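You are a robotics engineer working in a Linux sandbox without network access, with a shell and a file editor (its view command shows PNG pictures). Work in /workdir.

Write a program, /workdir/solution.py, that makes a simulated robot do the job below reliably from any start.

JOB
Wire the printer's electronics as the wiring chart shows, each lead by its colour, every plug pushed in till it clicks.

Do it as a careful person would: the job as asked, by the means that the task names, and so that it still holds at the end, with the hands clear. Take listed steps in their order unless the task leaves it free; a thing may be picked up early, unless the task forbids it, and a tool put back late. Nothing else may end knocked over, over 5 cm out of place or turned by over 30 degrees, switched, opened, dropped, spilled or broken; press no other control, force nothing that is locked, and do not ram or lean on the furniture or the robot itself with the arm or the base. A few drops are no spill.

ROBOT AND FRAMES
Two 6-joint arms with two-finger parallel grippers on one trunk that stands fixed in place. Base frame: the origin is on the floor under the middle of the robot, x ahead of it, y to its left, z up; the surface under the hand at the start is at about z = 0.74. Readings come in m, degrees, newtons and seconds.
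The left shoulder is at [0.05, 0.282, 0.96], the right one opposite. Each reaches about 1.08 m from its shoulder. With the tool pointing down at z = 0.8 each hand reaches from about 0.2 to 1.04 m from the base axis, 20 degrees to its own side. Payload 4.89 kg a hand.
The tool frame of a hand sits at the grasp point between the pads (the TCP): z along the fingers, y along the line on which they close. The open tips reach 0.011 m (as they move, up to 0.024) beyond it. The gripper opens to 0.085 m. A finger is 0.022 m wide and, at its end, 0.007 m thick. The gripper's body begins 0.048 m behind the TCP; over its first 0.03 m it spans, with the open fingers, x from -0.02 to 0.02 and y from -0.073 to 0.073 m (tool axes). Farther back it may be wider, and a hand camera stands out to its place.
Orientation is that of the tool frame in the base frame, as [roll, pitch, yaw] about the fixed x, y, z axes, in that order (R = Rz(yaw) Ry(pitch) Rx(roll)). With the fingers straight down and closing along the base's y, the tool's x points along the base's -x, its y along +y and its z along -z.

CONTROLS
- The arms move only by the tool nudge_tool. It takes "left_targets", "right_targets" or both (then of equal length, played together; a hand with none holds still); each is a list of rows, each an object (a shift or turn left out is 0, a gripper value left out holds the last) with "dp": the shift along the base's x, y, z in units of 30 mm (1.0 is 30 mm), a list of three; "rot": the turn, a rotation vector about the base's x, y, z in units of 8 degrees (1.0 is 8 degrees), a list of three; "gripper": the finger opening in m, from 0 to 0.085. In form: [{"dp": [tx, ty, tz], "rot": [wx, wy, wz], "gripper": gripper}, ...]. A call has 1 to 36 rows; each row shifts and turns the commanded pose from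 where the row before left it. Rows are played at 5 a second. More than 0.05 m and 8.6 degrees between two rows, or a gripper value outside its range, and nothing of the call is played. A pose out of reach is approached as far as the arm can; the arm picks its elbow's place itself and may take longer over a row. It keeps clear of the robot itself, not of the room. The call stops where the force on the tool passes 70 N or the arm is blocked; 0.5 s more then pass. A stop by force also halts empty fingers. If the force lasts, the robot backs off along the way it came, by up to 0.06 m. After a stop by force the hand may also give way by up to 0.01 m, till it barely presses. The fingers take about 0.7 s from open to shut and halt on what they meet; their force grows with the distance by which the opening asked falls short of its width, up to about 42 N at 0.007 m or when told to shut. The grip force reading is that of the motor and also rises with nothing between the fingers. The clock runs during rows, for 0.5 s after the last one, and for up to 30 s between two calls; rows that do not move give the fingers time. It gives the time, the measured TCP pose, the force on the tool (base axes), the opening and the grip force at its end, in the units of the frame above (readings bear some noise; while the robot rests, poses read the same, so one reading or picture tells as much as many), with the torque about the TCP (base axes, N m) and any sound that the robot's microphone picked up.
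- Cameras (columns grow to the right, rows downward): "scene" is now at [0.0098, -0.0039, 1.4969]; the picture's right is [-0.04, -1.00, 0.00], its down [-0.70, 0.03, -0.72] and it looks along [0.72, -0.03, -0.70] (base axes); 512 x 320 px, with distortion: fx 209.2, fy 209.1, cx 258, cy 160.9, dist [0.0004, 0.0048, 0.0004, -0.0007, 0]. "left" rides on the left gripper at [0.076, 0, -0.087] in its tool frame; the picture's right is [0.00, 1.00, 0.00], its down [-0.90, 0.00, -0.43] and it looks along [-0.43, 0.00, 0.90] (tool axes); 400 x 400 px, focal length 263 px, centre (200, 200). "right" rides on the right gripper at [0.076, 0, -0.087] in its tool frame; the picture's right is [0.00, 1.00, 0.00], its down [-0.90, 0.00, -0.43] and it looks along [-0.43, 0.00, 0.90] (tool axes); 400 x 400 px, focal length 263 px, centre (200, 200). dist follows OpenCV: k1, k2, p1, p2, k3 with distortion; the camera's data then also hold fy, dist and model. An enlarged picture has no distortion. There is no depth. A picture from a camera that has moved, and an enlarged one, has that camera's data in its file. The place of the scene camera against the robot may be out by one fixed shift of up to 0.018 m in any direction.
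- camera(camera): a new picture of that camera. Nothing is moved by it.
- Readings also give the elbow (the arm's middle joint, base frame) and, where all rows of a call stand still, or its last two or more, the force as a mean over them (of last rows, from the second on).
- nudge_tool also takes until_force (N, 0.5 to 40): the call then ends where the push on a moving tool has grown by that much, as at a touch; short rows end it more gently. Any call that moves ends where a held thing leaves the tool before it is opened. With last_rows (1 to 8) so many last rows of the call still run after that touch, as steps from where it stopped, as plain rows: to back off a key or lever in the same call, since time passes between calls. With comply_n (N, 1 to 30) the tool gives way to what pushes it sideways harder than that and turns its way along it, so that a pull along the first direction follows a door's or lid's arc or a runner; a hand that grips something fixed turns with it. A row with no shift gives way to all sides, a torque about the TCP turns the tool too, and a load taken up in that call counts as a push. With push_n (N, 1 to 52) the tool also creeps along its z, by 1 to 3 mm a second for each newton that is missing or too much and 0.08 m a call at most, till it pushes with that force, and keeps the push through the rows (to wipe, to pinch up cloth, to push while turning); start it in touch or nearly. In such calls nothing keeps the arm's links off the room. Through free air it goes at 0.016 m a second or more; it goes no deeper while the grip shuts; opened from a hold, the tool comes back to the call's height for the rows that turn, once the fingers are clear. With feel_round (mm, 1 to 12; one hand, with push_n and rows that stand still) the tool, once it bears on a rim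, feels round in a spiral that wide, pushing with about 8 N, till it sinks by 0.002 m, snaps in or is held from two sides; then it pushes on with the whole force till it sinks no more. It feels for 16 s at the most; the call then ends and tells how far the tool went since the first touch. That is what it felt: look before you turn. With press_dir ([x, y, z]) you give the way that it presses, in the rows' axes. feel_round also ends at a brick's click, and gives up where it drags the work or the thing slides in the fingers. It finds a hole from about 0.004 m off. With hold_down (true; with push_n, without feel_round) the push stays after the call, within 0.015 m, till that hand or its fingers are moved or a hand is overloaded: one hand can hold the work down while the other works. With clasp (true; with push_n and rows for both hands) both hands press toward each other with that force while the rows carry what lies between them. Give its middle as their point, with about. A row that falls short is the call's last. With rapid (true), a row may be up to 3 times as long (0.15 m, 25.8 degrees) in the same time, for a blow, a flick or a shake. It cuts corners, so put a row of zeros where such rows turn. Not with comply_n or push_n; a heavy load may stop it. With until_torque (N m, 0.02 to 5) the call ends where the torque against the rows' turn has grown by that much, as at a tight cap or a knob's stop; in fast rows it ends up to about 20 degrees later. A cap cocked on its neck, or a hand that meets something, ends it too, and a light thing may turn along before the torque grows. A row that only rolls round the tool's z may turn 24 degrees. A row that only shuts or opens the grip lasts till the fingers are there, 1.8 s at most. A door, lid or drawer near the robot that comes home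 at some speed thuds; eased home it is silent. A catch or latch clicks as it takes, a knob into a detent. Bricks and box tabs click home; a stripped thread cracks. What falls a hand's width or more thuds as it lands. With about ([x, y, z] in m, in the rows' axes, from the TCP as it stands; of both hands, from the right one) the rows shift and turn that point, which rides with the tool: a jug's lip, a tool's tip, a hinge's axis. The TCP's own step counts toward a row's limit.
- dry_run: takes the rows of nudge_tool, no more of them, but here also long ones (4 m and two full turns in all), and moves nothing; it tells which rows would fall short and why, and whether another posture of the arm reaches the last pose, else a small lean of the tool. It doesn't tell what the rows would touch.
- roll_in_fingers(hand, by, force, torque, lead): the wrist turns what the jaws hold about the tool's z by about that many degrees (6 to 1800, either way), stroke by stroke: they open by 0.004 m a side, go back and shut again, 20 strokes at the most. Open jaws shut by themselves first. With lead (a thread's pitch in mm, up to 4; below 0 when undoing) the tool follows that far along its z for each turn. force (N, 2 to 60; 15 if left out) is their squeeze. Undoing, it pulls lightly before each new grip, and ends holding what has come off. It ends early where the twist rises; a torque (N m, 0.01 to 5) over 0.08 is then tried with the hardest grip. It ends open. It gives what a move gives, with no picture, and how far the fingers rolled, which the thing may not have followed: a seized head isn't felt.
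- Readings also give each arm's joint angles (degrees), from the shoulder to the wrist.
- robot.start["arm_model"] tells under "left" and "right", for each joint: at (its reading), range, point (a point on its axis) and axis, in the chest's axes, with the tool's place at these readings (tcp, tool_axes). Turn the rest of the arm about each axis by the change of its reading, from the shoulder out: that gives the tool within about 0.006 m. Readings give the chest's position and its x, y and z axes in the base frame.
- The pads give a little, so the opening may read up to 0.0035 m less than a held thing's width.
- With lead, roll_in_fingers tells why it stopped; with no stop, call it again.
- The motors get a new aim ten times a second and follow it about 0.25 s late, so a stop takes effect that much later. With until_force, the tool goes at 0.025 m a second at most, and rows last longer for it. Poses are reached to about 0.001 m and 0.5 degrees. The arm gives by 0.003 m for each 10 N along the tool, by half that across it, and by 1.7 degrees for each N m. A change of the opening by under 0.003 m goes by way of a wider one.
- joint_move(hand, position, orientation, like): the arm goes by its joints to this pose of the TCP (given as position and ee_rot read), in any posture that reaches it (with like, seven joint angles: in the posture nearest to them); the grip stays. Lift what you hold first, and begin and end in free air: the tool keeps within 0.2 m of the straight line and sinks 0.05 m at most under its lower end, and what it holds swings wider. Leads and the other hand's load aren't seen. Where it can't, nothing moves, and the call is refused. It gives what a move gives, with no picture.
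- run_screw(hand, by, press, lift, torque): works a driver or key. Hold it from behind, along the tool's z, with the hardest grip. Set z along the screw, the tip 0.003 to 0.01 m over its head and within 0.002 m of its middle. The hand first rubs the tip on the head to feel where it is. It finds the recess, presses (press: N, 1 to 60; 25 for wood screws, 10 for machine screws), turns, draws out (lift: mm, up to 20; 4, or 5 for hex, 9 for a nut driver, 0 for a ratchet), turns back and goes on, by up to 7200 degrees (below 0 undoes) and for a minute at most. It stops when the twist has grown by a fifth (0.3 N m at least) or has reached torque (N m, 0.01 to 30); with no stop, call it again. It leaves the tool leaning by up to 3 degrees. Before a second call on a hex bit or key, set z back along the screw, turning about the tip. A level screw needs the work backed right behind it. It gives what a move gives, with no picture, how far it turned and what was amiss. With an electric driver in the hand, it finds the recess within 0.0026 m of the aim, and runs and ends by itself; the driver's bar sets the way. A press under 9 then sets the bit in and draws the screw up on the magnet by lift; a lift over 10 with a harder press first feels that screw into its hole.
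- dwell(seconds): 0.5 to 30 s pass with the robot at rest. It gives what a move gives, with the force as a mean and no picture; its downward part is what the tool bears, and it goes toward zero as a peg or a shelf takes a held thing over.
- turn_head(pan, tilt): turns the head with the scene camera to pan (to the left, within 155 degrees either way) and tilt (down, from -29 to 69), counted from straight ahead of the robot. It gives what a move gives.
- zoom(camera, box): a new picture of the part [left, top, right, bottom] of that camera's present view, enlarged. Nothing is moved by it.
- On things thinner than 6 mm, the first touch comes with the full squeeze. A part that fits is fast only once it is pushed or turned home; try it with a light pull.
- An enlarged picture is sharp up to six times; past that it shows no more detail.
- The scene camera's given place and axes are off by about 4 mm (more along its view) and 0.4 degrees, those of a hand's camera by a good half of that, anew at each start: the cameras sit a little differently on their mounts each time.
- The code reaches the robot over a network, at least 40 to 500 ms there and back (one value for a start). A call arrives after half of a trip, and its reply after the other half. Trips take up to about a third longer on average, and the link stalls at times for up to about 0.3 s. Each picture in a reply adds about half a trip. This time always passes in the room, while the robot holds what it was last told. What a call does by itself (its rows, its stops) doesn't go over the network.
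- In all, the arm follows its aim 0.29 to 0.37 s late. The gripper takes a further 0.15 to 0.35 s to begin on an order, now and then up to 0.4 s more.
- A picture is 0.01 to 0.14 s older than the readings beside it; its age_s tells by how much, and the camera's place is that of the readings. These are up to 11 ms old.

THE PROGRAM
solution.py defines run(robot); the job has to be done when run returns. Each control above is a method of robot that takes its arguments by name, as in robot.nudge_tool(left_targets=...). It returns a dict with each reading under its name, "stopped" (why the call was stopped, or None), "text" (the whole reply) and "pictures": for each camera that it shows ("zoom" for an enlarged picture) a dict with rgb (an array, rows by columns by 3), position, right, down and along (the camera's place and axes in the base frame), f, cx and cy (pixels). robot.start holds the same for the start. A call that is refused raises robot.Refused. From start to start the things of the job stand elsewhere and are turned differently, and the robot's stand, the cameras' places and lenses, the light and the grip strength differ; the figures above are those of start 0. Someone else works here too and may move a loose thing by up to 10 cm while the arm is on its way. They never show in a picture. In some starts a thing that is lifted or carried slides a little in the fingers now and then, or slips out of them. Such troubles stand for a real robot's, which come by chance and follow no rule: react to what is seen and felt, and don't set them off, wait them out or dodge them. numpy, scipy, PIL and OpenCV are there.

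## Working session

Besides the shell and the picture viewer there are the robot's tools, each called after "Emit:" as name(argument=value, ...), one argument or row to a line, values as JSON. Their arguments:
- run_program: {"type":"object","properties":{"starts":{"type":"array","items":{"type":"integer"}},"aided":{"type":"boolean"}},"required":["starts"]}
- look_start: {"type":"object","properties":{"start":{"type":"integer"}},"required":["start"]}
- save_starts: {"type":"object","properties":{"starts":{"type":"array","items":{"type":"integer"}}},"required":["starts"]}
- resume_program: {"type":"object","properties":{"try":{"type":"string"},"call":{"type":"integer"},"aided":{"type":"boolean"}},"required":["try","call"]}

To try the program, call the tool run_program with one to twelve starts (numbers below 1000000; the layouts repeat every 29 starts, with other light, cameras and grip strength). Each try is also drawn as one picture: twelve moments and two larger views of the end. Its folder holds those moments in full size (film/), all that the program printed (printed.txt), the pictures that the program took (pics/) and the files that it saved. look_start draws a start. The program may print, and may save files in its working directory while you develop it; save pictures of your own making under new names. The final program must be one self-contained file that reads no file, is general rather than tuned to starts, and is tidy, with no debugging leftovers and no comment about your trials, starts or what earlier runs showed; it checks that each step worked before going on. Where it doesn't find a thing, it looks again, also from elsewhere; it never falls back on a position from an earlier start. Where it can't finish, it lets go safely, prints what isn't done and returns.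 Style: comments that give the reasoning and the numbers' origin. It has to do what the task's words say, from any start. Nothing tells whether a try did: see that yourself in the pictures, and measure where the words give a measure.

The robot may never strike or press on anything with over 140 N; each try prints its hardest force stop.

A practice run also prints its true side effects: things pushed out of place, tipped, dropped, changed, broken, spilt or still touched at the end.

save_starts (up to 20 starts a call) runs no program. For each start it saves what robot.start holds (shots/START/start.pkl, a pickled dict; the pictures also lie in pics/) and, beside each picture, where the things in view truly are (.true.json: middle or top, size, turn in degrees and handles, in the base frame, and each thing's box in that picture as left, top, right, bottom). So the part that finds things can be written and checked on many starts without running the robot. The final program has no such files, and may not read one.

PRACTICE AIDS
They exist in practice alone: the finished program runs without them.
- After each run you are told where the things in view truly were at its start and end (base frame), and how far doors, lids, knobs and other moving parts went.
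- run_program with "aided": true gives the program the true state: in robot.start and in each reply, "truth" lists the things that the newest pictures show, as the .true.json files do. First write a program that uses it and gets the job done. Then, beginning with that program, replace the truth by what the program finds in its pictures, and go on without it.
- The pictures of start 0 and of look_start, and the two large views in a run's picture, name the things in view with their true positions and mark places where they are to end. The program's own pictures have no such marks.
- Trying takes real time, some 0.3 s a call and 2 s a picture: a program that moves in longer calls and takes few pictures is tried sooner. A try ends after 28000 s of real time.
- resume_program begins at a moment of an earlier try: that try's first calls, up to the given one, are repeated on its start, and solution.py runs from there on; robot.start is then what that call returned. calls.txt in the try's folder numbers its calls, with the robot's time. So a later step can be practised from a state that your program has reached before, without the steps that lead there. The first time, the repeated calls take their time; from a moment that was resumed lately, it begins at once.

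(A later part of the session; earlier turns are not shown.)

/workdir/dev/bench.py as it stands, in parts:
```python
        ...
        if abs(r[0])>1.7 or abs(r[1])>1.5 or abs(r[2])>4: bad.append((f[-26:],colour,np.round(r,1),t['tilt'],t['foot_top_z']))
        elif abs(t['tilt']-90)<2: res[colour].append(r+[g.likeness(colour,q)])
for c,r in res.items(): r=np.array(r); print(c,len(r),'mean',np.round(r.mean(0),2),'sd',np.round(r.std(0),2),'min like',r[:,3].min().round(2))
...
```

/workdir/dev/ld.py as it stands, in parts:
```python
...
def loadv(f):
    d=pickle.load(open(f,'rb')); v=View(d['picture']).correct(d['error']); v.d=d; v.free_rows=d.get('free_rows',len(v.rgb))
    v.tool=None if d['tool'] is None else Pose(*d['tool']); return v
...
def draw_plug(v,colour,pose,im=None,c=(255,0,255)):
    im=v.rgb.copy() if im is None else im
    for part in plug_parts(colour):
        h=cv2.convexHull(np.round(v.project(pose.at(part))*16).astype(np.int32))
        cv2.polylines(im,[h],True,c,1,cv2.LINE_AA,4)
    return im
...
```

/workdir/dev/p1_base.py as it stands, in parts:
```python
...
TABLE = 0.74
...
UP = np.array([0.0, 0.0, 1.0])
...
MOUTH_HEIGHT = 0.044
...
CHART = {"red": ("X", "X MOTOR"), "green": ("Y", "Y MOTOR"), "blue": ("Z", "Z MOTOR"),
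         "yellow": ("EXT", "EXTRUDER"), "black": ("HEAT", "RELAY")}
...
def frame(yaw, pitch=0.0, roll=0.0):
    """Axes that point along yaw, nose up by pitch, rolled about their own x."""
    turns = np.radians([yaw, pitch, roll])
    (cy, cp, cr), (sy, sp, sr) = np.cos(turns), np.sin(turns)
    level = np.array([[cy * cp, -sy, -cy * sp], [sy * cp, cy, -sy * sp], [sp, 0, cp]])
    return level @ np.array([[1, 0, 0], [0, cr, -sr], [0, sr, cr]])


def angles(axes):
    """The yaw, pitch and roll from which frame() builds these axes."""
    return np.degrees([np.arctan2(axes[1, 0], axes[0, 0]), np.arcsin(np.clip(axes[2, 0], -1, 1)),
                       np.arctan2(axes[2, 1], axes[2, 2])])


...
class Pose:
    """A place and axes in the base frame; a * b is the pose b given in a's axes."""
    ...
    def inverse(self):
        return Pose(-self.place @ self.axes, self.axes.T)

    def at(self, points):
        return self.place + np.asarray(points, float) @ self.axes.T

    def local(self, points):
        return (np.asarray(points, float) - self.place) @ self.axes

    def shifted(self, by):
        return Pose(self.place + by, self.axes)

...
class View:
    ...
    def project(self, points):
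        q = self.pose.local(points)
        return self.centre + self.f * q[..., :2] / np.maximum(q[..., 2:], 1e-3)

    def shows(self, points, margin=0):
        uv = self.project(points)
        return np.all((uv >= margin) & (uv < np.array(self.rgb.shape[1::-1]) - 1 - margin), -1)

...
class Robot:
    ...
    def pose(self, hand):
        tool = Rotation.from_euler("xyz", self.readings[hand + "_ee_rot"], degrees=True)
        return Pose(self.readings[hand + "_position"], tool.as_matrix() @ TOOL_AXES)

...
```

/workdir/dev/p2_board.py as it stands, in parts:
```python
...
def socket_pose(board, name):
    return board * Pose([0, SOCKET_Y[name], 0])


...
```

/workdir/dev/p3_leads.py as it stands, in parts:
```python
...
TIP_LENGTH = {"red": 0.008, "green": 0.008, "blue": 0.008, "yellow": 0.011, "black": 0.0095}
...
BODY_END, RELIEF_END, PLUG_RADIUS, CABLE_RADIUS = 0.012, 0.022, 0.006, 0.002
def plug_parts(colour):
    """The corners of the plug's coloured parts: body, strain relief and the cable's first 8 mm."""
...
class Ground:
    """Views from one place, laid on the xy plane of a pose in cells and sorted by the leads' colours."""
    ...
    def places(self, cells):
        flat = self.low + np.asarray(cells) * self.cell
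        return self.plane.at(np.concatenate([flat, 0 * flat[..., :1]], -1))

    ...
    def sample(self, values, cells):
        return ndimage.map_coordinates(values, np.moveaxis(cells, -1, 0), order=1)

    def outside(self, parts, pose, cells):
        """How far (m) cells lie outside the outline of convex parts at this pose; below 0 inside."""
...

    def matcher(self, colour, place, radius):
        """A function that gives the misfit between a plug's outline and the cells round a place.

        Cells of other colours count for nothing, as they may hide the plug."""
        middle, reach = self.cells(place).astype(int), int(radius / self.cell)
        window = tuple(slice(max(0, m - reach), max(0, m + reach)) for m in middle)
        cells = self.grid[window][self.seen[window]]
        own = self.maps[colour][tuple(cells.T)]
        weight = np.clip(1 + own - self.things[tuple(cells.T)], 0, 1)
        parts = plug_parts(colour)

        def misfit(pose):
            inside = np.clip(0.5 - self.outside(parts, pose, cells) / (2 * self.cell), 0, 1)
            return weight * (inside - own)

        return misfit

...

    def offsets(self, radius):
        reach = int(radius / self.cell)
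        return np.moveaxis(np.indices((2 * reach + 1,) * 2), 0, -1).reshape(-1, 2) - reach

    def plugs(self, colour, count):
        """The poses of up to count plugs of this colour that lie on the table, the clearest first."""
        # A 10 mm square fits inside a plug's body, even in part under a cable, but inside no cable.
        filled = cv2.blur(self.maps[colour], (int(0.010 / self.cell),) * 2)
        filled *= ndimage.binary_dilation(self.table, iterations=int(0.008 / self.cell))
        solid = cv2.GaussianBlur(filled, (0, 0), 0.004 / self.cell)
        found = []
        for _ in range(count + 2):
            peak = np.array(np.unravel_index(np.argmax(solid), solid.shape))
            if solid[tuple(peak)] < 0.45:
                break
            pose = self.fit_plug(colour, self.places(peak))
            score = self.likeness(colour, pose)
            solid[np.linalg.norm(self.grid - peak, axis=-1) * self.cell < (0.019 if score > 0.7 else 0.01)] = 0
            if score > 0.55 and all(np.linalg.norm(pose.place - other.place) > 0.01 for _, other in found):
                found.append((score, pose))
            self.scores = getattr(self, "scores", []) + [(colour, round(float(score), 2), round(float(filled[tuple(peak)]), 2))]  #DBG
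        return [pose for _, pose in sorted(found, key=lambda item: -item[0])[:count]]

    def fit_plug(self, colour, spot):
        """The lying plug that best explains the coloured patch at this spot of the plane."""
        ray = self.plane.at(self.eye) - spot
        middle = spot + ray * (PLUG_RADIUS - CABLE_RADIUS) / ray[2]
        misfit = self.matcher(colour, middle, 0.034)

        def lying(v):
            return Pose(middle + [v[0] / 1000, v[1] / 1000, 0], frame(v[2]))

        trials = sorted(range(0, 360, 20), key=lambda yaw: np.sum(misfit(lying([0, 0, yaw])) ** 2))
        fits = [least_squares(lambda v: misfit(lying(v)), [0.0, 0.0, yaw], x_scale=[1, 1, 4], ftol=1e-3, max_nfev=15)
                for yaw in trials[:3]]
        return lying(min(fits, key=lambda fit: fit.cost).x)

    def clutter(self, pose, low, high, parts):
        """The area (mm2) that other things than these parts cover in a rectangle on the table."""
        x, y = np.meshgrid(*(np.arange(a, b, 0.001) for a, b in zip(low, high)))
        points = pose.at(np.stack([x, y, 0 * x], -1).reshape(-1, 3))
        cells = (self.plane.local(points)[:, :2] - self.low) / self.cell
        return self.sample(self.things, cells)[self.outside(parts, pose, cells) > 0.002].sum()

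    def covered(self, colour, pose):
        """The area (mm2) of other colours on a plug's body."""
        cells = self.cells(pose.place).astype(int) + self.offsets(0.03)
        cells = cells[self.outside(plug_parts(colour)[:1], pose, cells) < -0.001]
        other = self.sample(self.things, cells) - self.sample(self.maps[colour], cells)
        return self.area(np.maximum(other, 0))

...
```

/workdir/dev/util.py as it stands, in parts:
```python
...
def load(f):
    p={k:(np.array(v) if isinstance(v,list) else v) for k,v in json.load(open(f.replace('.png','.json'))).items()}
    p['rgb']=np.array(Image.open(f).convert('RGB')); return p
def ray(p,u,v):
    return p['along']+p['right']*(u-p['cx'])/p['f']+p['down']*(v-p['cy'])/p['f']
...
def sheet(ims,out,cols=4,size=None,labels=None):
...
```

View /tmp/w/a.png

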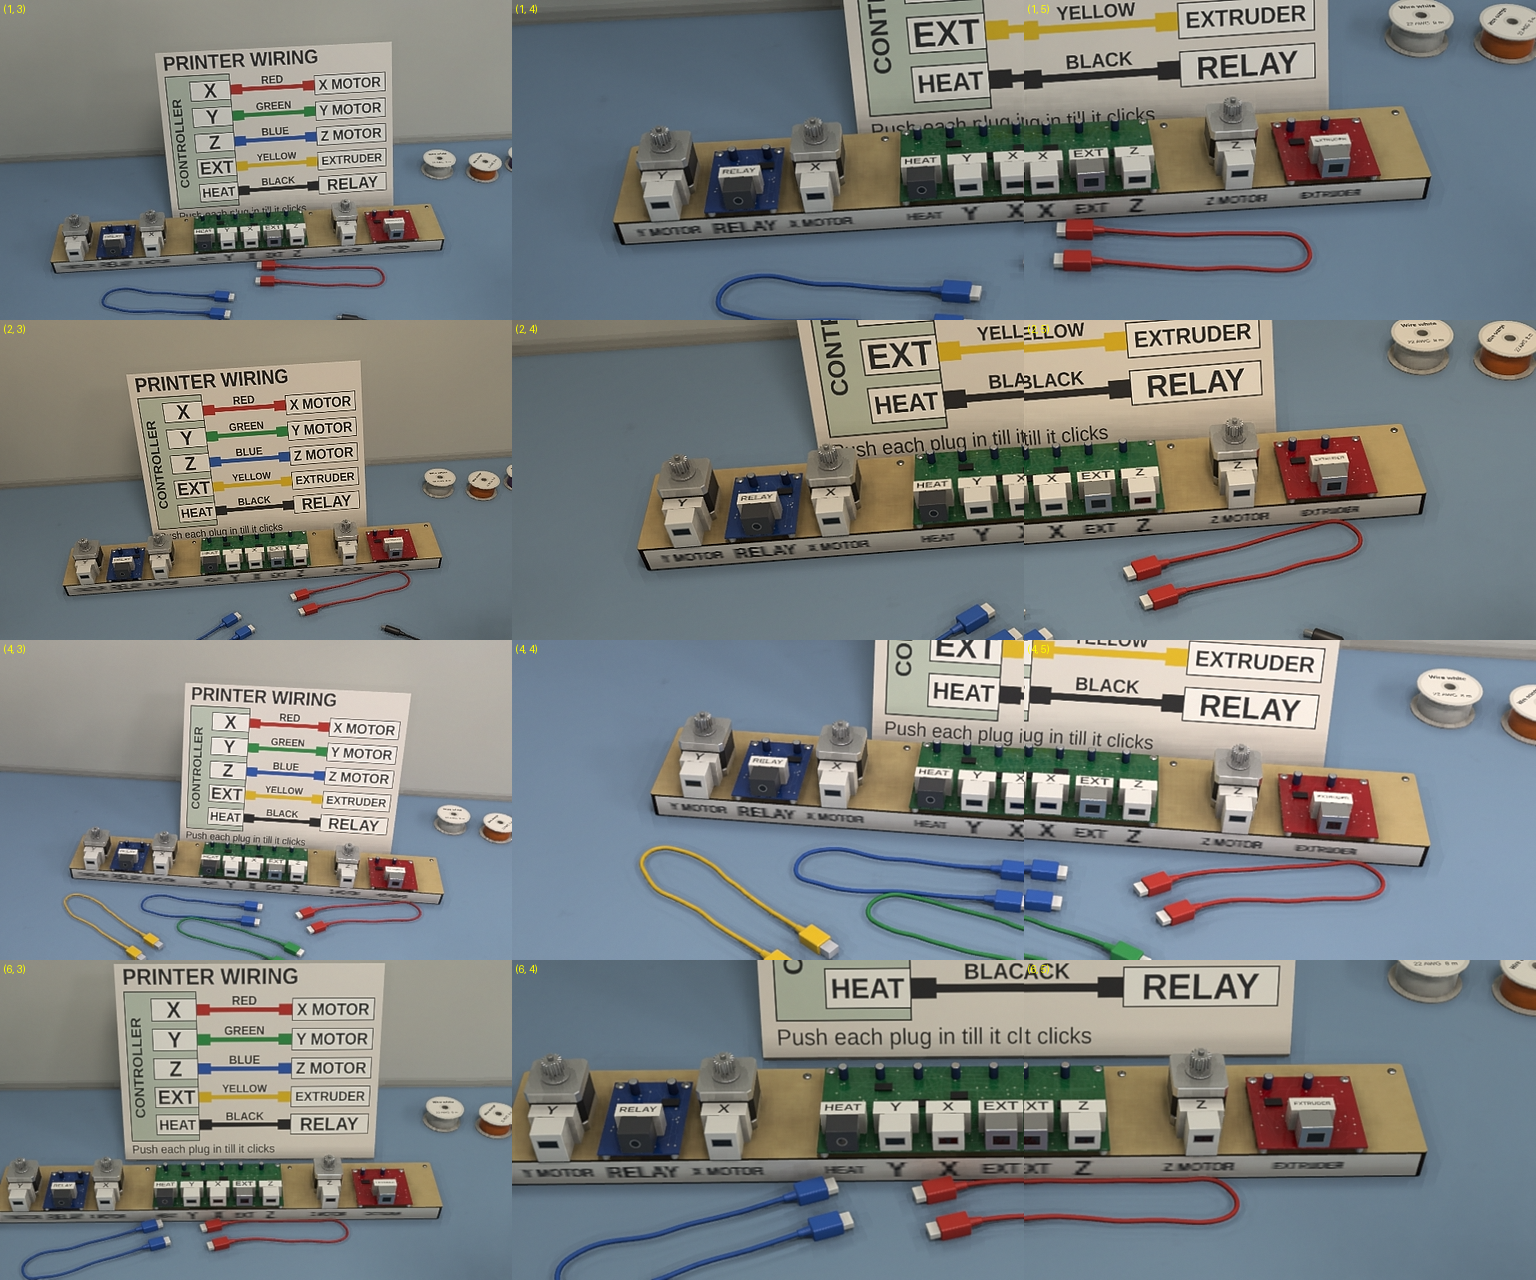

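```bash
cd /workdir; cat > dev/t_seat.py <<'E'
import sys
PAT=sys.argv[1:]
exec(open('/workdir/dev/ld.py').read())
res={}
for RD in sorted(sum([glob.glob(p) for p in PAT],[])):
    ss=sorted(glob.glob(RD+'/s0*.pkl'))
    for sf in ss:
        s=pickle.load(open(sf,'rb')); n=int(os.path.basename(sf)[1:5])
        board=Pose(*s['board']); table=board.shifted(-MOUTH_HEIGHT*UP)
        views=[loadv(RD+'/v%04d_survey.pkl'%k) for k in (n-1,n)]
        g=Ground(views, table.shifted(CABLE_RADIUS * UP), [-0.47, -0.6], [0.03, 0.62], 0.004, table)
        row=Ground(views, board, [-0.12, -0.31], [0.01, 0.35], 0.001, chroma=g.chroma)
        for colour in CHART:
            for name in CHART[colour]:
                seat=socket_pose(board,name)*Pose([-BODY_END,0,0])
                pts=seat.at([[x,y,0] for x in np.arange(-0.012,0.0021,0.002) for y in (-0.002,0,0.002)])
                cells=row.cells(pts)
                if not row.seen[tuple(cells.astype(int).T)].all(): continue
                res.setdefault((colour,name in s['plugged']),[]).append((round(float(row.sample(row.maps[colour],cells).mean()),2),RD[-8:],n,name))
for k in sorted(res):
    v=sorted(res[k]); print(k,len(v),v[:3] if k[1] else v[-3:])
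E
python3 dev/t_seat.py '/workdir/runs/013_*'
```

```text
('black', False) 69 [(0.75, '3_start5', 107, 'RELAY'), (0.75, '3_start5', 124, 'RELAY'), (0.75, '3_start5', 176, 'RELAY')]
('black', True) 67 [(0.97, '3_start3', 209, 'RELAY'), (0.97, '3_start3', 306, 'HEAT'), (0.98, '3_start3', 168, 'RELAY')]
('blue', False) 65 [(0.0, '3_start7', 161, 'Z MOTOR'), (0.0, '3_start7', 179, 'Z MOTOR'), (0.0, '3_start7', 184, 'Z MOTOR')]
('blue', True) 71 [(1.0, '3_start0', 74, 'Z'), (1.0, '3_start0', 89, 'Z'), (1.0, '3_start0', 89, 'Z MOTOR')]
('green', False) 59 [(0.0, '3_start7', 76, 'Y'), (0.0, '3_start7', 76, 'Y MOTOR'), (0.0, '3_start7', 93, 'Y')]
('green', True) 42 [(1.0, '3_start0', 242, 'Y MOTOR'), (1.0, '3_start0', 258, 'Y'), (1.0, '3_start0', 258, 'Y MOTOR')]
('red', False) 74 [(0.0, '3_start7', 200, 'X'), (0.0, '3_start7', 200, 'X MOTOR'), (0.0, '3_start7', 222, 'X')]
('red', True) 62 [(1.0, '3_start0', 210, 'X'), (1.0, '3_start0', 224, 'X'), (1.0, '3_start0', 224, 'X MOTOR')]
('yellow', False) 100 [(0.13, '3_start0', 25, 'EXT'), (0.13, '3_start0', 41, 'EXT'), (0.13, '3_start0', 57, 'EXT')]
('yellow', True) 36 [(1.0, '3_start0', 175, 'EXT'), (1.0, '3_start0', 190, 'EXT'), (1.0, '3_start0', 190, 'EXTRUDER')]
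```

```bash
cd /workdir; sed -i 's/np.arange(-0.012,0.0021,0.002) for y in (-0.002,0,0.002)/np.arange(-0.024,-0.005,0.002) for y in (0,)/' dev/t_seat.py; python3 dev/t_seat.py '/workdir/runs/013_*'
```

```text
('black', False) 69 [(0.55, '3_start5', 176, 'RELAY'), (0.55, '3_start5', 190, 'RELAY'), (0.56, '3_start5', 25, 'RELAY')]
('black', True) 67 [(0.93, '3_start3', 209, 'RELAY'), (0.94, '3_start3', 272, 'RELAY'), (0.94, '3_start3', 306, 'HEAT')]
('blue', False) 65 [(0.0, '3_start7', 161, 'Z MOTOR'), (0.0, '3_start7', 179, 'Z MOTOR'), (0.0, '3_start7', 184, 'Z MOTOR')]
('blue', True) 71 [(0.91, '3_start3', 263, 'Z'), (0.92, '3_start3', 247, 'Z'), (0.92, '3_start3', 306, 'Z')]
('green', False) 79 [(0.0, '3_start7', 76, 'Y'), (0.0, '3_start7', 76, 'Y MOTOR'), (0.0, '3_start7', 93, 'Y')]
('green', True) 57 [(1.0, '3_start0', 242, 'Y MOTOR'), (1.0, '3_start0', 258, 'Y'), (1.0, '3_start0', 258, 'Y MOTOR')]
('red', False) 74 [(0.0, '3_start7', 200, 'X'), (0.0, '3_start7', 200, 'X MOTOR'), (0.0, '3_start7', 222, 'X')]
('red', True) 62 [(1.0, '3_start0', 210, 'X'), (1.0, '3_start0', 224, 'X'), (1.0, '3_start0', 224, 'X MOTOR')]
('yellow', False) 100 [(0.04, '3_start0', 131, 'EXT'), (0.04, '3_start0', 154, 'EXT'), (0.05, '3_start0', 105, 'EXT')]
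('yellow', True) 36 [(1.0, '3_start0', 175, 'EXT'), (1.0, '3_start0', 190, 'EXT'), (1.0, '3_start0', 190, 'EXTRUDER')]
```

```bash
cd /workdir/dev; python3 - <<'E'
import re
s=open('p3_leads.py').read()
old=s[s.index("        def lying(v):"):s.index("    def clutter(")]
new='''        def lying(v, roll):
            return Pose(middle + [v[0] / 1000, v[1] / 1000, 0.002 if roll else 0], frame(v[2], 0, roll))

        fits = []
        # A flat plug may also stand on its narrow side; that is rare and has to fit clearly better.
        for roll, odds in ((0, 1.0),) if colour == "black" else ((0, 1.0), (90, 1.3)):
            trials = sorted(range(0, 360, 20), key=lambda yaw: np.sum(misfit(lying([0, 0, yaw], roll)) ** 2))
            for yaw in trials[:3]:
                fit = least_squares(lambda v: misfit(lying(v, roll)), [0.0, 0.0, yaw],
                                    x_scale=[1, 1, 4], ftol=1e-3, max_nfev=15)
                fits.append((odds * fit.cost, lying(fit.x, roll)))
        return min(fits, key=lambda fit: fit[0])[1]

'''
s=s.replace(old,new)
s=s.replace("found.append((score, pose))","found.append((score, Pose([*pose.place[:2], self.plane.place[2] - CABLE_RADIUS + PLUG_RADIUS], frame(pose.yaw))))")
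s=s.replace("round(float(filled[tuple(peak)]), 2))]  #DBG","round(float(filled[tuple(peak)]), 2), int(angles(pose.axes)[2].round()))]  #DBG")
open('p3_leads.py','w').write(s)
E
sed -i 's/else abs(t/else abs(t/; s/r+\[g.likeness(colour,q)\]/r+[g.likeness(colour,q),max(abs(x[3]) for x in g.scores[:1])]/' bench.py; time python3 bench.py '/workdir/runs/01[23]_*'
```

```text
red 13 mean [ 0.02 -0.04  0.1   0.97  0.  ] sd [0.35 0.19 0.37 0.   0.  ] min like 0.97
green 14 mean [-0.31 -0.15 -0.01  0.97  0.  ] sd [0.56 0.25 0.45 0.   0.  ] min like 0.97
blue 13 mean [-0.43 -0.14 -0.16  0.96  0.  ] sd [0.67 0.42 0.31 0.02 0.  ] min like 0.92
yellow 15 mean [-0.13  0.1  -0.28  0.97  0.  ] sd [0.43 0.53 0.32 0.01 0.  ] min like 0.94
black 13 mean [ 0.24 -0.16  0.09  0.96  0.  ] sd [0.4  0.3  0.44 0.01 0.  ] min like 0.95
s/012_start0/v0057_pre.pkl red [ -1.3  -0.5 -72.9] 90 [0.74, 0.756]
s/012_start0/v0066_pre.pkl red [ -1.6  -0.9 -81.1] 91 [0.74, 0.756]
s/012_start0/v0145_pre.pkl yellow [3.2 0.6 5.3] 90 [0.74, 0.752]
s/012_start7/v0111_pre.pkl red [ -1.   -0.6 -93.7] 90 [0.74, 0.756]
s/012_start7/v0120_pre.pkl red [ -0.9  -1.4 -90.2] 91 [0.74, 0.757]
s/012_start7/v0192_pre.pkl green [ 0.4 -4.  61.5] 90 [0.74, 0.752]
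s/012_start7/v0194_pre.pkl green none
s/012_start7/v0196_pre.pkl green [-0.3 -1.7 -2.4] 90 [0.74, 0.752]
s/012_start7/v0201_pre.pkl green [  -0.6  -12.6 -107.3] 90 [0.74, 0.752]
s/012_start7/v0203_pre.pkl green none
s/012_start7/v0208_pre.pkl green [  -0.7  -12.5 -107.4] 90 [0.74, 0.752]
s/012_start7/v0210_pre.pkl green [-0.7  5.9 12.9] 90 [0.74, 0.752]
s/012_start7/v0212_pre.pkl green none
s/012_start7/v0334_pre.pkl red [ 4.1  0.7 -1.1] 84 [0.743, 0.76]
s/013_start3/v0110_pre.pkl black [2.1 0.4 0.5] 96 [0.739, 0.756]
real	2m59.602s
user	2m58.929s
sys	0m0.521s
```

```bash
cd /workdir/dev; cat > fitview.py <<'E'
# usage: fitview.py OUT run/vNNNN:colour ...
import sys
A=sys.argv[1:]
exec(open('/workdir/dev/ld.py').read())
ims=[];labels=[]
for a in A[1:]:
    f,colour=a.split(':'); RD='/workdir/runs/'+f.split('/')[0]
    board=Pose(*pickle.load(open(sorted(glob.glob(RD+'/s0*.pkl'))[0],'rb'))['board']); table=board.shifted(-MOUTH_HEIGHT*UP)
    v=loadv('/workdir/runs/%s_pre.pkl'%f)
    c=np.array([200,200])-0.5; ray=v.pose.axes@np.r_[(c-v.centre)/v.f,1]; aim=v.pose.place+ray*(TABLE+0.002-v.pose.place[2])/ray[2]
    g=Ground([v],Pose(aim,frame(v.tool.yaw)),[-0.06,-0.06],[0.06,0.06],0.0007,table)
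    t=time.time(); P=g.plugs(colour,2); print(a,g.scores,round(time.time()-t,1))
    im=v.rgb.copy()
    for p in P: draw_plug(v,colour,p,im)
    ims.append(im); labels.append(a)
sheet(ims,A[0],cols=4,labels=labels)
E
python3 fitview.py /tmp/w/a.png 012_start0/v0057:red 012_start7/v0111:red 012_start0/v0145:yellow 012_start7/v0192:green 012_start7/v0194:green 012_start7/v0201:green 012_start7/v0210:green 012_start7/v0334:red
```

```text
012_start0/v0057:red [('red', 0.97, 1.0, 90), ('red', 0.84, 0.93, 90)] 1.5
012_start7/v0111:red [('red', 0.97, 1.0, 90), ('red', 0.83, 0.91, 90)] 1.2
012_start0/v0145:yellow [('yellow', 0.75, 1.0, 0), ('yellow', 0.73, 1.0, 0), ('yellow', 0.76, 0.96, 0), ('yellow', 0.33, 0.64, 0)] 2.3
012_start7/v0192:green [('green', 0.76, 1.0, 0), ('green', 0.6, 1.0, 0), ('green', 0.57, 0.98, 0), ('green', 0.37, 0.9, 0)] 2.6
012_start7/v0194:green [('green', 0.48, 1.0, 0), ('green', 0.45, 1.0, 0), ('green', 0.48, 1.0, 0), ('green', 0.52, 1.0, 0)] 3.0
012_start7/v0201:green [('green', 0.55, 1.0, 0), ('green', 0.65, 1.0, 0), ('green', 0.49, 1.0, 0), ('green', 0.57, 1.0, 0)] 2.4
012_start7/v0210:green [('green', 0.58, 1.0, 0), ('green', 0.72, 1.0, 0), ('green', 0.71, 1.0, 0), ('green', 0.5, 0.79, 0)] 2.5
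012_start7/v0334:red [('red', 0.93, 1.0, 0), ('red', 0.36, 0.83, 0), ('red', 0.2, 0.84, 0), ('red', 0.51, 0.69, 0)] 2.0
```

View /tmp/w/a.png

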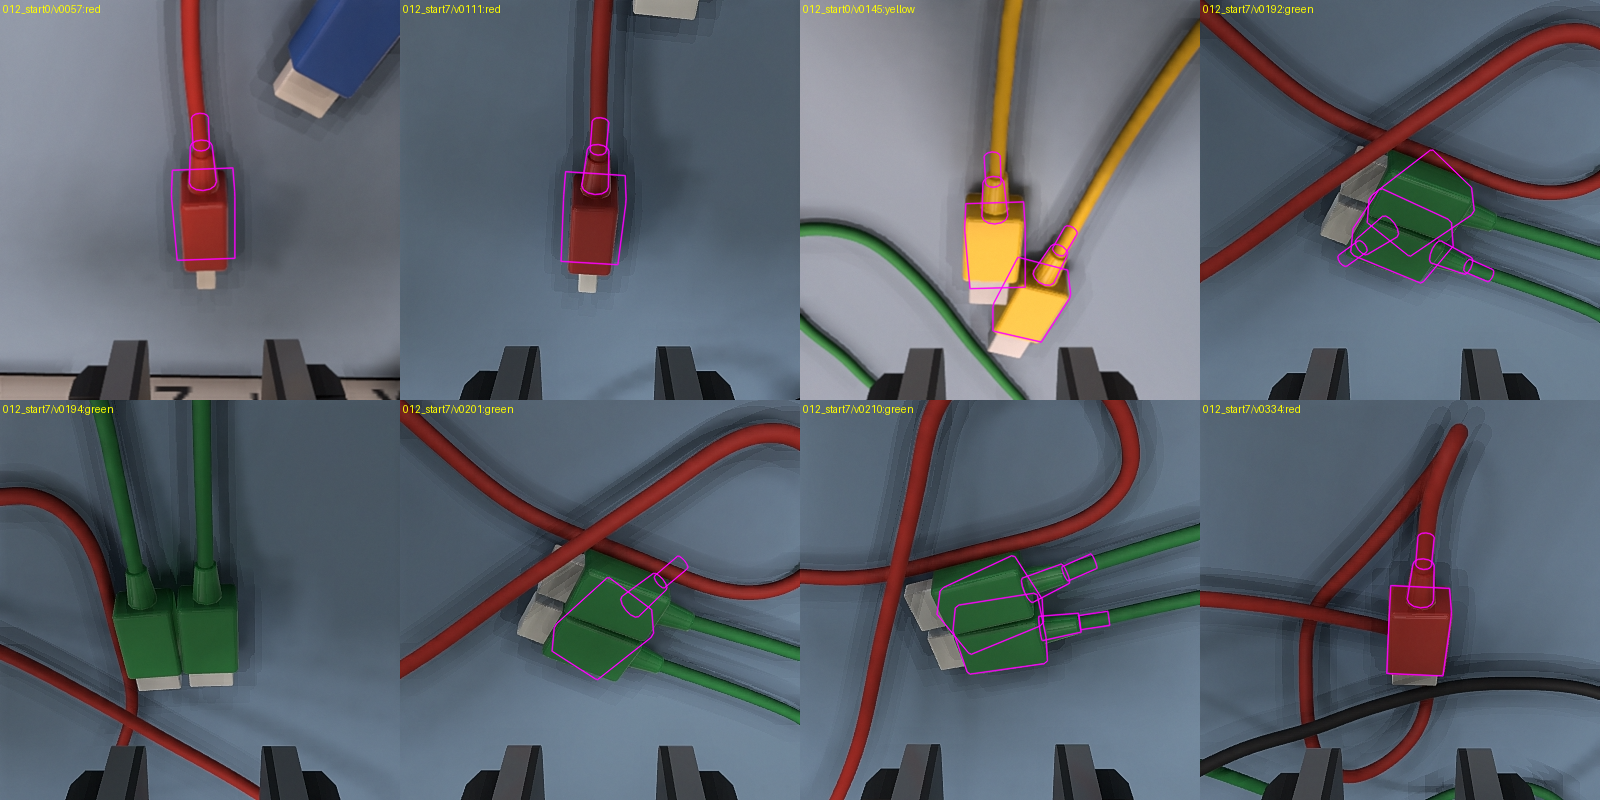

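```bash
cd /workdir/dev; cp p3_leads.py /tmp/w/p3_before.py; python3 - <<'E'
s=open('p3_leads.py').read()
a=s.index("    def matcher("); b=s.index("    def clutter(")
new='''    def offsets(self, radius):
        """A square of cell offsets that reaches this far."""
        reach = int(radius / self.cell)
        return np.moveaxis(np.indices((2 * reach + 1,) * 2), 0, -1) - reach

    def likeness(self, colour, pose, radius=0.0):
        """How well the colour fills a plug's outline and ends at it, up to 1.

        It is given for the outline shifted by each of offsets(radius).  Other colours count half,
        as they may hide the plug."""
        middle, margin = self.cells(pose.place).astype(int), int(radius / self.cell)
        cells = middle + self.offsets(0.036 + (margin + 0.01) * self.cell)
        distance = self.outside(plug_parts(colour), pose, middle + self.offsets(0.036 + 0.01 * self.cell))
        own, things = self.sample(self.maps[colour], cells), self.sample(self.things, cells)
        filling, spill = (cv2.matchTemplate(np.float32(values), np.float32(part / part.sum()), cv2.TM_CCORR)
                          for values, part in ((own + 0.5 * np.maximum(things - own, 0), distance < -0.0007),
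                                               (own, (distance > 0.001) & (distance < 0.0035))))
        return filling - spill

    def plugs(self, colour, count):
        """The poses of up to count plugs of this colour that lie on the table, the clearest first."""
        # A 10 mm square fits inside a plug's body, even in part under a cable, but inside no cable.
        filled = cv2.blur(self.maps[colour], (int(0.010 / self.cell),) * 2)
        filled *= ndimage.binary_dilation(self.table, iterations=int(0.008 / self.cell))
        solid = cv2.GaussianBlur(filled, (0, 0), 0.004 / self.cell)
        found = []
        for _ in range(count + 2):
            peak = np.array(np.unravel_index(np.argmax(solid), solid.shape))
            if solid[tuple(peak)] < 0.45:
                break
            pose = self.fit_plug(colour, self.places(peak))
            score = self.likeness(colour, pose).item()
            solid[np.linalg.norm(self.grid - peak, axis=-1) * self.cell < 0.006] = 0
            if score > 0.55:
                solid[self.outside(plug_parts(colour), pose, self.grid) < 0.004] = 0
                if all(np.linalg.norm(pose.place - other.place) > 0.01 for _, other in found):
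                    found.append((score, pose))
            self.scores = getattr(self, "scores", []) + [(colour, round(float(score), 2), round(float(filled[tuple(peak)]), 2), int(angles(pose.axes)[2].round()))]  #DBG
        return [Pose([*pose.place[:2], self.plane.place[2] - CABLE_RADIUS + PLUG_RADIUS], frame(pose.yaw))
                for _, pose in sorted(found, key=lambda item: -item[0])[:count]]

    def fit_plug(self, colour, spot):
        """The lying plug that best explains the coloured patch at this spot of the plane."""
        ray = self.plane.at(self.eye) - spot
        middle = spot + ray * (PLUG_RADIUS - CABLE_RADIUS) / ray[2]
        best = (-np.inf, None)
        # A flat plug may also stand on its narrow side, 2 mm higher; that is rare and has to fit better.
        for roll, rise, doubt in ((0, 0, 0), (90, 0.002, 0.03))[:1 if colour == "black" else 2]:
            for yaw in range(0, 360, 10):
                pose = Pose(middle + rise * UP, frame(yaw, 0, roll))
                scores = self.likeness(colour, pose, 0.011) - doubt
                if scores.max() > best[0]:
                    shift = self.offsets(0.011)[np.unravel_index(np.argmax(scores), scores.shape)]
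                    best = scores.max(), pose.shifted(self.places(shift) - self.places([0, 0]))
        rough, parts = best[1], plug_parts(colour)
        # The fine fit leaves out what other colours may hide, and where more of the lead adjoins.
        cells = self.cells(rough.place).astype(int) + self.offsets(0.036)
        distance, own = self.outside(parts, rough, cells), self.sample(self.maps[colour], cells)
        adjoining = ndimage.binary_dilation((distance > 0.003) & (own > 0.5), iterations=int(0.004 / self.cell))
        weight = np.clip(1 + own - self.sample(self.things, cells), 0, 1) * self.sample(np.float32(self.seen), cells)
        used = (abs(distance) < 0.004) & ~adjoining

        def lying(v):
            return Pose(rough.place + [v[0] / 1000, v[1] / 1000, 0], frame(v[2]) @ rough.axes)

        def misfit(v):
            inside = np.clip(0.5 - self.outside(parts, lying(v), cells[used]) / (2 * self.cell), 0, 1)
            return np.concatenate([weight[used] * (inside - own[used]), v * [0.1, 0.1, 0.03]])

        return lying(least_squares(misfit, np.zeros(3), x_scale=[1, 1, 4], ftol=1e-3, max_nfev=20).x)

'''
s=s[:a]+new+s[b:]
s=s.replace("cells = self.cells(pose.place).astype(int) + self.offsets(0.03)\n","cells = self.cells(pose.place).astype(int) + self.offsets(0.03)\n")
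open('p3_leads.py','w').write(s)
E
sed -i 's/g.likeness(colour,q),max/g.likeness(colour,q).item(),max/' bench.py
python3 fitview.py /tmp/w/a.png 012_start0/v0057:red 012_start7/v0111:red 012_start0/v0145:yellow 012_start7/v0192:green 012_start7/v0194:green 012_start7/v0201:green 012_start7/v0210:green 012_start7/v0334:red
```

```text
012_start0/v0057:red [('red', 0.97, 1.0, 90)] 0.4
012_start7/v0111:red [('red', 0.97, 1.0, 90)] 0.4
012_start0/v0145:yellow [('yellow', 0.74, 1.0, 0), ('yellow', 0.85, 1.0, 0)] 0.7
012_start7/v0192:green [('green', 0.76, 1.0, 0), ('green', 0.74, 1.0, 0)] 0.7
012_start7/v0194:green [('green', 0.7, 1.0, 0), ('green', 0.69, 1.0, 90), ('green', 0.57, 0.36, 0)] 1.5
012_start7/v0201:green [('green', 0.76, 1.0, 0), ('green', 0.74, 1.0, 0)] 1.0
012_start7/v0210:green [('green', 0.76, 1.0, 0), ('green', 0.73, 1.0, 0), ('green', 0.71, 0.22, 90)] 1.4
012_start7/v0334:red [('red', 0.93, 1.0, 0), ('red', 0.37, 0.83, 0), ('red', 0.35, 0.84, 0), ('red', 0.37, 0.65, 0)] 1.8
```

View /tmp/w/a.png

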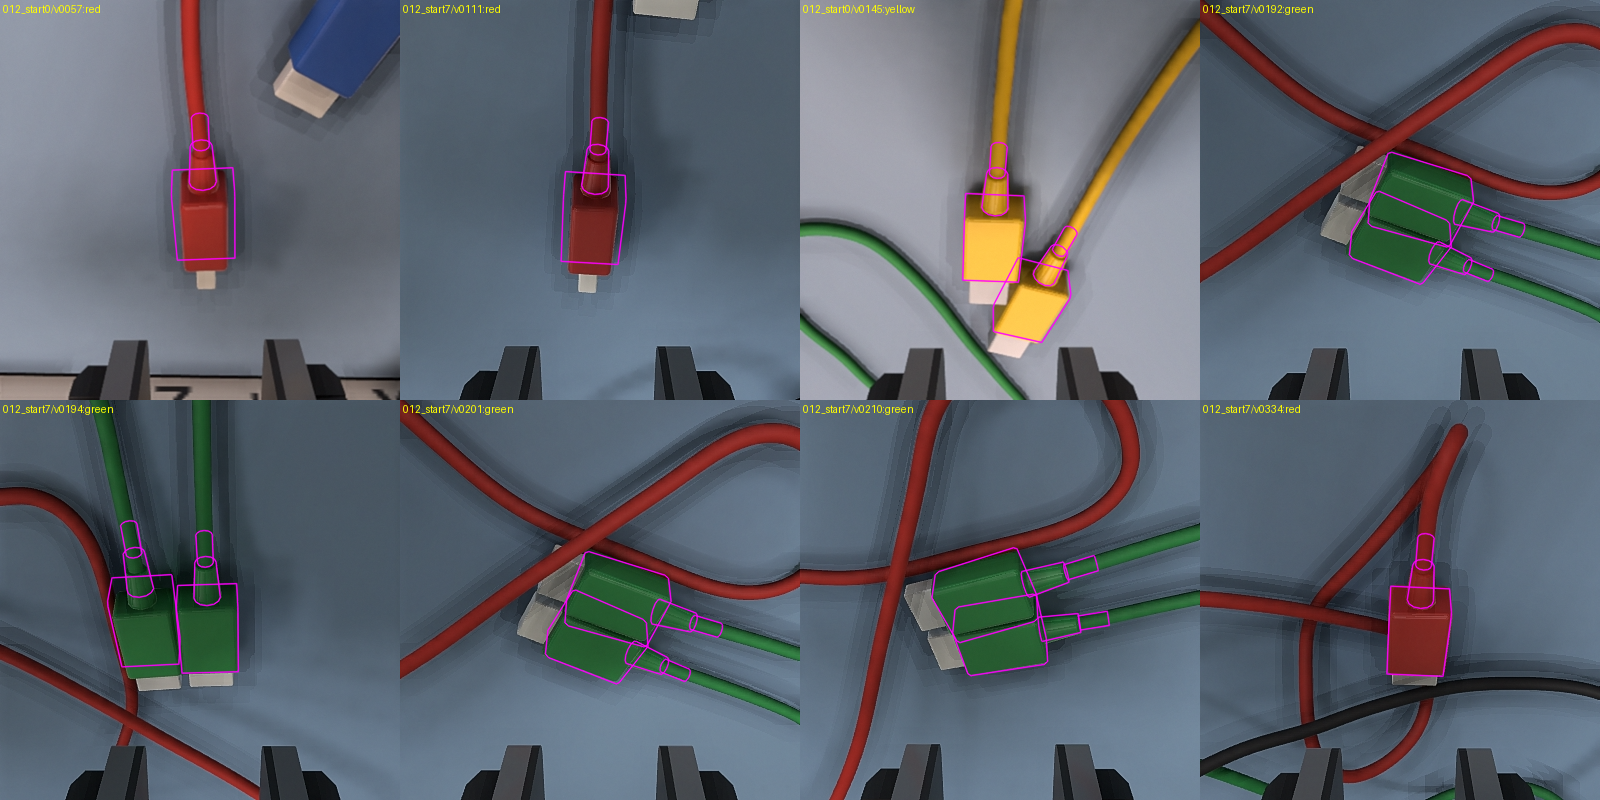

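```bash
cd /workdir/dev; sed -i 's/(90, 0.002, 0.03)/(90, 0.002, 0.06)/' p3_leads.py; cat > bench2.py <<'E'
# survey fits against the truth
import sys,re
PAT=sys.argv[1:] 
exec(open('/workdir/dev/ld.py').read())
res={c:[] for c in CHART}; bad=[]; done=set()
for RD in sorted(sum([glob.glob(p) for p in PAT],[])):
    for sf in sorted(glob.glob(RD+'/s0*.pkl')):
        s=pickle.load(open(sf,'rb')); n=int(os.path.basename(sf)[1:5])
        board=Pose(*s['board']); table=board.shifted(-MOUTH_HEIGHT*UP)
        views=[loadv(RD+'/v%04d_survey.pkl'%k) for k in (n-1,n)]
        if not views[0].d['truth']: continue
        g=None
        for colour in CHART:
            count=sum(name not in s['plugged'] for name in CHART[colour])
            if not count: continue
            T={}
            for v in views:
                tt=v.d['truth']
                for t in (tt['things'] if isinstance(tt,dict) else tt):
                    if t['name']==colour+' plug' and t['centre'][2]<0.765: T[tuple(np.round(t['centre'],2))]=t
            key=(RD,colour,tuple(sorted(T)))
            if key in done: continue
            done.add(key)
            g=g or Ground(views, table.shifted(CABLE_RADIUS * UP), [-0.47, -0.6], [0.03, 0.62], 0.001, table)
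            g.scores=[]; P=g.plugs(colour,count)
            for t in T.values():
                p=Pose(t['centre'],frame(t['yaw']+90))*Pose([0.005-TIP_LENGTH[colour]/2,0,0])
                q=min(P,key=lambda q:np.linalg.norm(q.place-p.place),default=None)
                if q is None or np.linalg.norm(q.place-p.place)>0.02: bad.append((RD[-11:],n,colour,'none',np.round(table.local(p.place),3),t['foot_top_z'],g.scores)); continue
                e=p.inverse()*q; r=[*(e.place[:2]*1000),e.yaw]
                if colour=='black' and abs(t['foot_top_z'][1]-0.752)<0.004 and abs(r[2])>8: pass
                if abs(r[0])>4 or abs(r[1])>4 or abs(r[2])>8: bad.append((RD[-11:],n,colour,np.round(r,1),t['tilt'],t['foot_top_z']))
                else: res[colour].append(r+[g.likeness(colour,q).item()])
for c,r in res.items(): r=np.array(r); print(c,len(r),'mean',np.round(r.mean(0),2),'sd',np.round(r.std(0),2),'min like',r[:,3].min().round(2))
for b in bad: print(*b)
E
(python3 bench.py '/workdir/runs/01[23]_*' > /tmp/w/b1.txt &  time python3 bench2.py '/workdir/runs/01[23]_*' > /tmp/w/b2.txt; wait); cat /tmp/w/b1.txt /tmp/w/b2.txt
```

```text
red 13 mean [ 0.09 -0.04  0.1   0.97  0.  ] sd [0.34 0.19 0.36 0.   0.  ] min like 0.97
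green 18 mean [-0.23 -0.25  0.    0.91  0.  ] sd [0.49 0.33 0.5  0.11 0.  ] min like 0.69
blue 12 mean [-0.51 -0.13 -0.1   0.96  0.  ] sd [0.42 0.44 0.27 0.01 0.  ] min like 0.93
yellow 16 mean [-0.04  0.06 -0.23  0.96  0.  ] sd [0.44 0.54 0.32 0.03 0.  ] min like 0.84
black 13 mean [ 0.41 -0.18  0.05  0.96  0.  ] sd [0.43 0.31 0.42 0.02 0.  ] min like 0.9
s/012_start0/v0057_pre.pkl red [ -1.3  -0.4 -72.8] 90 [0.74, 0.756]
s/012_start0/v0066_pre.pkl red [ -1.6  -0.9 -81. ] 91 [0.74, 0.756]
s/012_start7/v0111_pre.pkl red [ -1.   -0.5 -93.7] 90 [0.74, 0.756]
s/012_start7/v0120_pre.pkl red [ -0.9  -1.2 -90. ] 91 [0.74, 0.757]
s/012_start7/v0192_pre.pkl green [  -1.    -1.6 -176.3] 90 [0.74, 0.752]
s/012_start7/v0201_pre.pkl green [  -1.1   -1.7 -176.2] 90 [0.74, 0.752]
s/012_start7/v0208_pre.pkl green [  -1.1   -1.6 -176.3] 90 [0.74, 0.752]
s/012_start7/v0210_pre.pkl green [-0.5  1.8  3.5] 90 [0.74, 0.752]
s/012_start7/v0334_pre.pkl red [ 4.4  0.8 -1. ] 84 [0.743, 0.76]
s/013_start3/v0110_pre.pkl black [2.4 0.4 0.4] 96 [0.739, 0.756]
s/013_start3/v0274_pre.pkl blue [ 2.  -0.5 -1.4] 89 [0.74, 0.758]
red 35 mean [-0.34 -0.6  -1.17  0.91] sd [0.95 1.24 2.28 0.03] min like 0.82
green 54 mean [-0.48  0.2   0.91  0.87] sd [0.61 1.21 1.96 0.08] min like 0.67
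blue 30 mean [-1.37 -0.01  1.56  0.9 ] sd [0.96 1.1  1.81 0.03] min like 0.82
yellow 38 mean [-1.09  0.4   0.99  0.88] sd [1.54 1.23 2.45 0.06] min like 0.65
black 24 mean [-1.04  0.03 -0.34  0.89] sd [0.74 0.8  0.96 0.05] min like 0.73
/012_start0 36 blue [  -1.1   -0.4 -179.8] 90 [0.74, 0.752]
/012_start0 36 blue [ -3.2   0.3 179. ] 82 [0.739, 0.757]
/012_start0 36 yellow [-4.6  0.5  1.5] 90 [0.74, 0.752]
/012_start0 55 red [ -1.3   0.1 106.7] 90 [0.74, 0.756]
/012_start0 55 green [  3.    8.4 -43.4] 94 [0.74, 0.756]
/012_start0 84 red [-1.7 -3.9 94. ] 92 [0.74, 0.757]
/012_start0 95 red [  -1.    -1.  -179.9] 90 [0.74, 0.752]
/012_start0 95 blue [ -1.3  -0.4 179.6] 90 [0.74, 0.752]
/012_start0 95 blue [  -2.6    0.9 -179.7] 83 [0.739, 0.757]
/012_start0 111 yellow [-5.2  0.3  1.7] 90 [0.74, 0.752]
/012_start0 126 blue [  -0.6    2.  -173.1] 84 [0.739, 0.755]
/012_start5 36 blue [  -1.6   -2.4 -175.7] 95 [0.739, 0.757]
/012_start5 36 blue [   0.6   -0.2 -176.1] 94 [0.739, 0.754]
/012_start5 102 blue [-5.2 -3.5 84.7] 91 [0.74, 0.753]
/012_start5 102 blue [   0.2    0.2 -177.4] 93 [0.74, 0.753]
/012_start5 117 blue none [-0.129  0.079  0.006] [0.74, 0.752] [('blue', 0.88, 1.0, 0), ('blue', 0.49, 0.95, 0), ('blue', 0.49, 0.72, 0), ('blue', 0.49, 0.82, 0)]
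/012_start5 117 blue [   1.     0.3 -177.8] 93 [0.74, 0.753]
/012_start5 117 yellow [-1.4 15.2 -2.9] 90 [0.74, 0.752]
/012_start5 128 blue none [-0.126  0.084  0.006] [0.74, 0.752] [('blue', 0.86, 1.0, 0), ('blue', 0.43, 0.94, 0), ('blue', 0.3, 0.69, 0), ('blue', 0.3, 0.65, 0)]
/012_start5 128 blue [   0.9   -0.5 -175.8] 95 [0.739, 0.755]
/012_start5 146 blue none [-0.126  0.084  0.006] [0.74, 0.752] [('blue', 0.9, 1.0, 0), ('blue', 0.3, 0.66, 0), ('blue', 0.29, 0.64, 0)]
/012_start5 146 blue [   1.5    0.2 -178.8] 92 [0.74, 0.753]
/012_start5 162 blue [ -0.5   0.3 177.9] 90 [0.74, 0.752]
/012_start5 162 blue [  -0.7   -0.8 -179.5] 90 [0.741, 0.753]
/012_start5 173 blue [ -1.2   0.3 178.6] 90 [0.74, 0.752]
/012_start5 173 blue [  -0.1   -0.2 -177.7] 94 [0.739, 0.754]
/012_start5 184 blue [ -0.9   0.2 177.9] 90 [0.74, 0.752]
/012_start5 184 blue [  -0.4   -0.5 -177.5] 93 [0.739, 0.754]
/012_start5 210 blue [ -2.2   0.1 179.8] 90 [0.74, 0.752]
/012_start7 66 red [  1.4   0.1 -18.5] 90 [0.74, 0.752]
/012_start7 66 green [   0.4   -0.6 -174.1] 90 [0.74, 0.752]
/012_start7 109 red [-0.8  0.7 87.3] 90 [0.74, 0.756]
/012_start7 217 green [-5.8  3.7 21.1] 96 [0.751, 0.767]
/013_start0 25 yellow [-4.1  0.8  3.1] 90 [0.74, 0.752]
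/013_start0 25 yellow [-4.1  1.1  3.1] 90 [0.74, 0.752]
/013_start0 242 green [-8.2 -0.9 -0.9] 90 [0.74, 0.752]
/013_start3 77 black [   0.6   -1.1 -175.9] 96 [0.739, 0.756]
/013_start3 77 black [  0.4  -0.6 178.7] 90 [0.74, 0.752]
/013_start3 127 black [ -1.8   0.1 179. ] 88 [0.739, 0.754]
/013_start3 127 black [  -1.3    0.6 -180. ] 90 [0.739, 0.753]
/013_start3 145 black [  0.1   1.  179.4] 90 [0.738, 0.754]
/013_start3 263 blue [   0.5    0.9 -172.9] 89 [0.74, 0.758]
/013_start7 255 yellow [-6.3  1.2  0.8] 88 [0.74, 0.753]
real	2m0.730s
user	2m50.993s
sys	0m9.271s
```

```bash
cd /workdir/dev; cat > surview.py <<'E'
# usage: surview.py OUT run/N:colour ...
import sys
A=sys.argv[1:]
exec(open('/workdir/dev/ld.py').read())
ims=[];labels=[]
for a in A[1:]:
    f,colour=a.split(':'); RD='/workdir/runs/'+f.split('/')[0]; n=int(f.split('/')[1])
    s=pickle.load(open(RD+'/s%04d.pkl'%n,'rb'))
    board=Pose(*s['board']); table=board.shifted(-MOUTH_HEIGHT*UP)
    views=[loadv(RD+'/v%04d_survey.pkl'%k) for k in (n-1,n)]
    g=Ground(views, table.shifted(CABLE_RADIUS * UP), [-0.47, -0.6], [0.03, 0.62], 0.001, table)
    P=g.plugs(colour,sum(name not in s['plugged'] for name in CHART[colour])); print(a,getattr(g,'scores',None))
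    for p in P:
        v=[v for v in views if v.shows(p.place,8)][-1]
        u=v.project(p.place).astype(int); k=5
        M=np.float32([[k,0,150-k*u[0]],[0,k,150-k*u[1]]])
        im=cv2.warpAffine(v.rgb,M,(300,300),flags=cv2.INTER_CUBIC)
        for part in plug_parts(colour):
            h=cv2.convexHull(np.round((v.project(p.at(part))*k+M[:,2])*16).astype(np.int32))
            cv2.polylines(im,[h],True,(255,0,255),1,cv2.LINE_AA,4)
        ims.append(im); labels.append(a)
sheet(ims,A[0],cols=5,labels=labels)
E
python3 surview.py /tmp/w/a.png 013_start0/242:green 013_start7/255:yellow 013_start0/25:yellow 012_start5/117:blue 012_start5/117:yellow 012_start0/55:green 012_start7/66:red
```

```text
013_start0/242:green [('green', 0.89, 1.0, 0)]
013_start7/255:yellow [('yellow', 0.89, 1.0, 0)]
013_start0/25:yellow [('yellow', 0.86, 1.0, 0), ('yellow', 0.85, 1.0, 0)]
012_start5/117:blue [('blue', 0.88, 1.0, 0), ('blue', 0.49, 0.95, 0), ('blue', 0.49, 0.72, 0), ('blue', 0.49, 0.82, 0)]
012_start5/117:yellow [('yellow', 0.72, 1.0, 0), ('yellow', 0.63, 0.96, 0)]
012_start0/55:green [('green', 0.69, 1.0, 0), ('green', 0.67, 1.0, 0)]
012_start7/66:red [('red', 0.93, 1.0, 0), ('red', 0.71, 1.0, 0)]
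```

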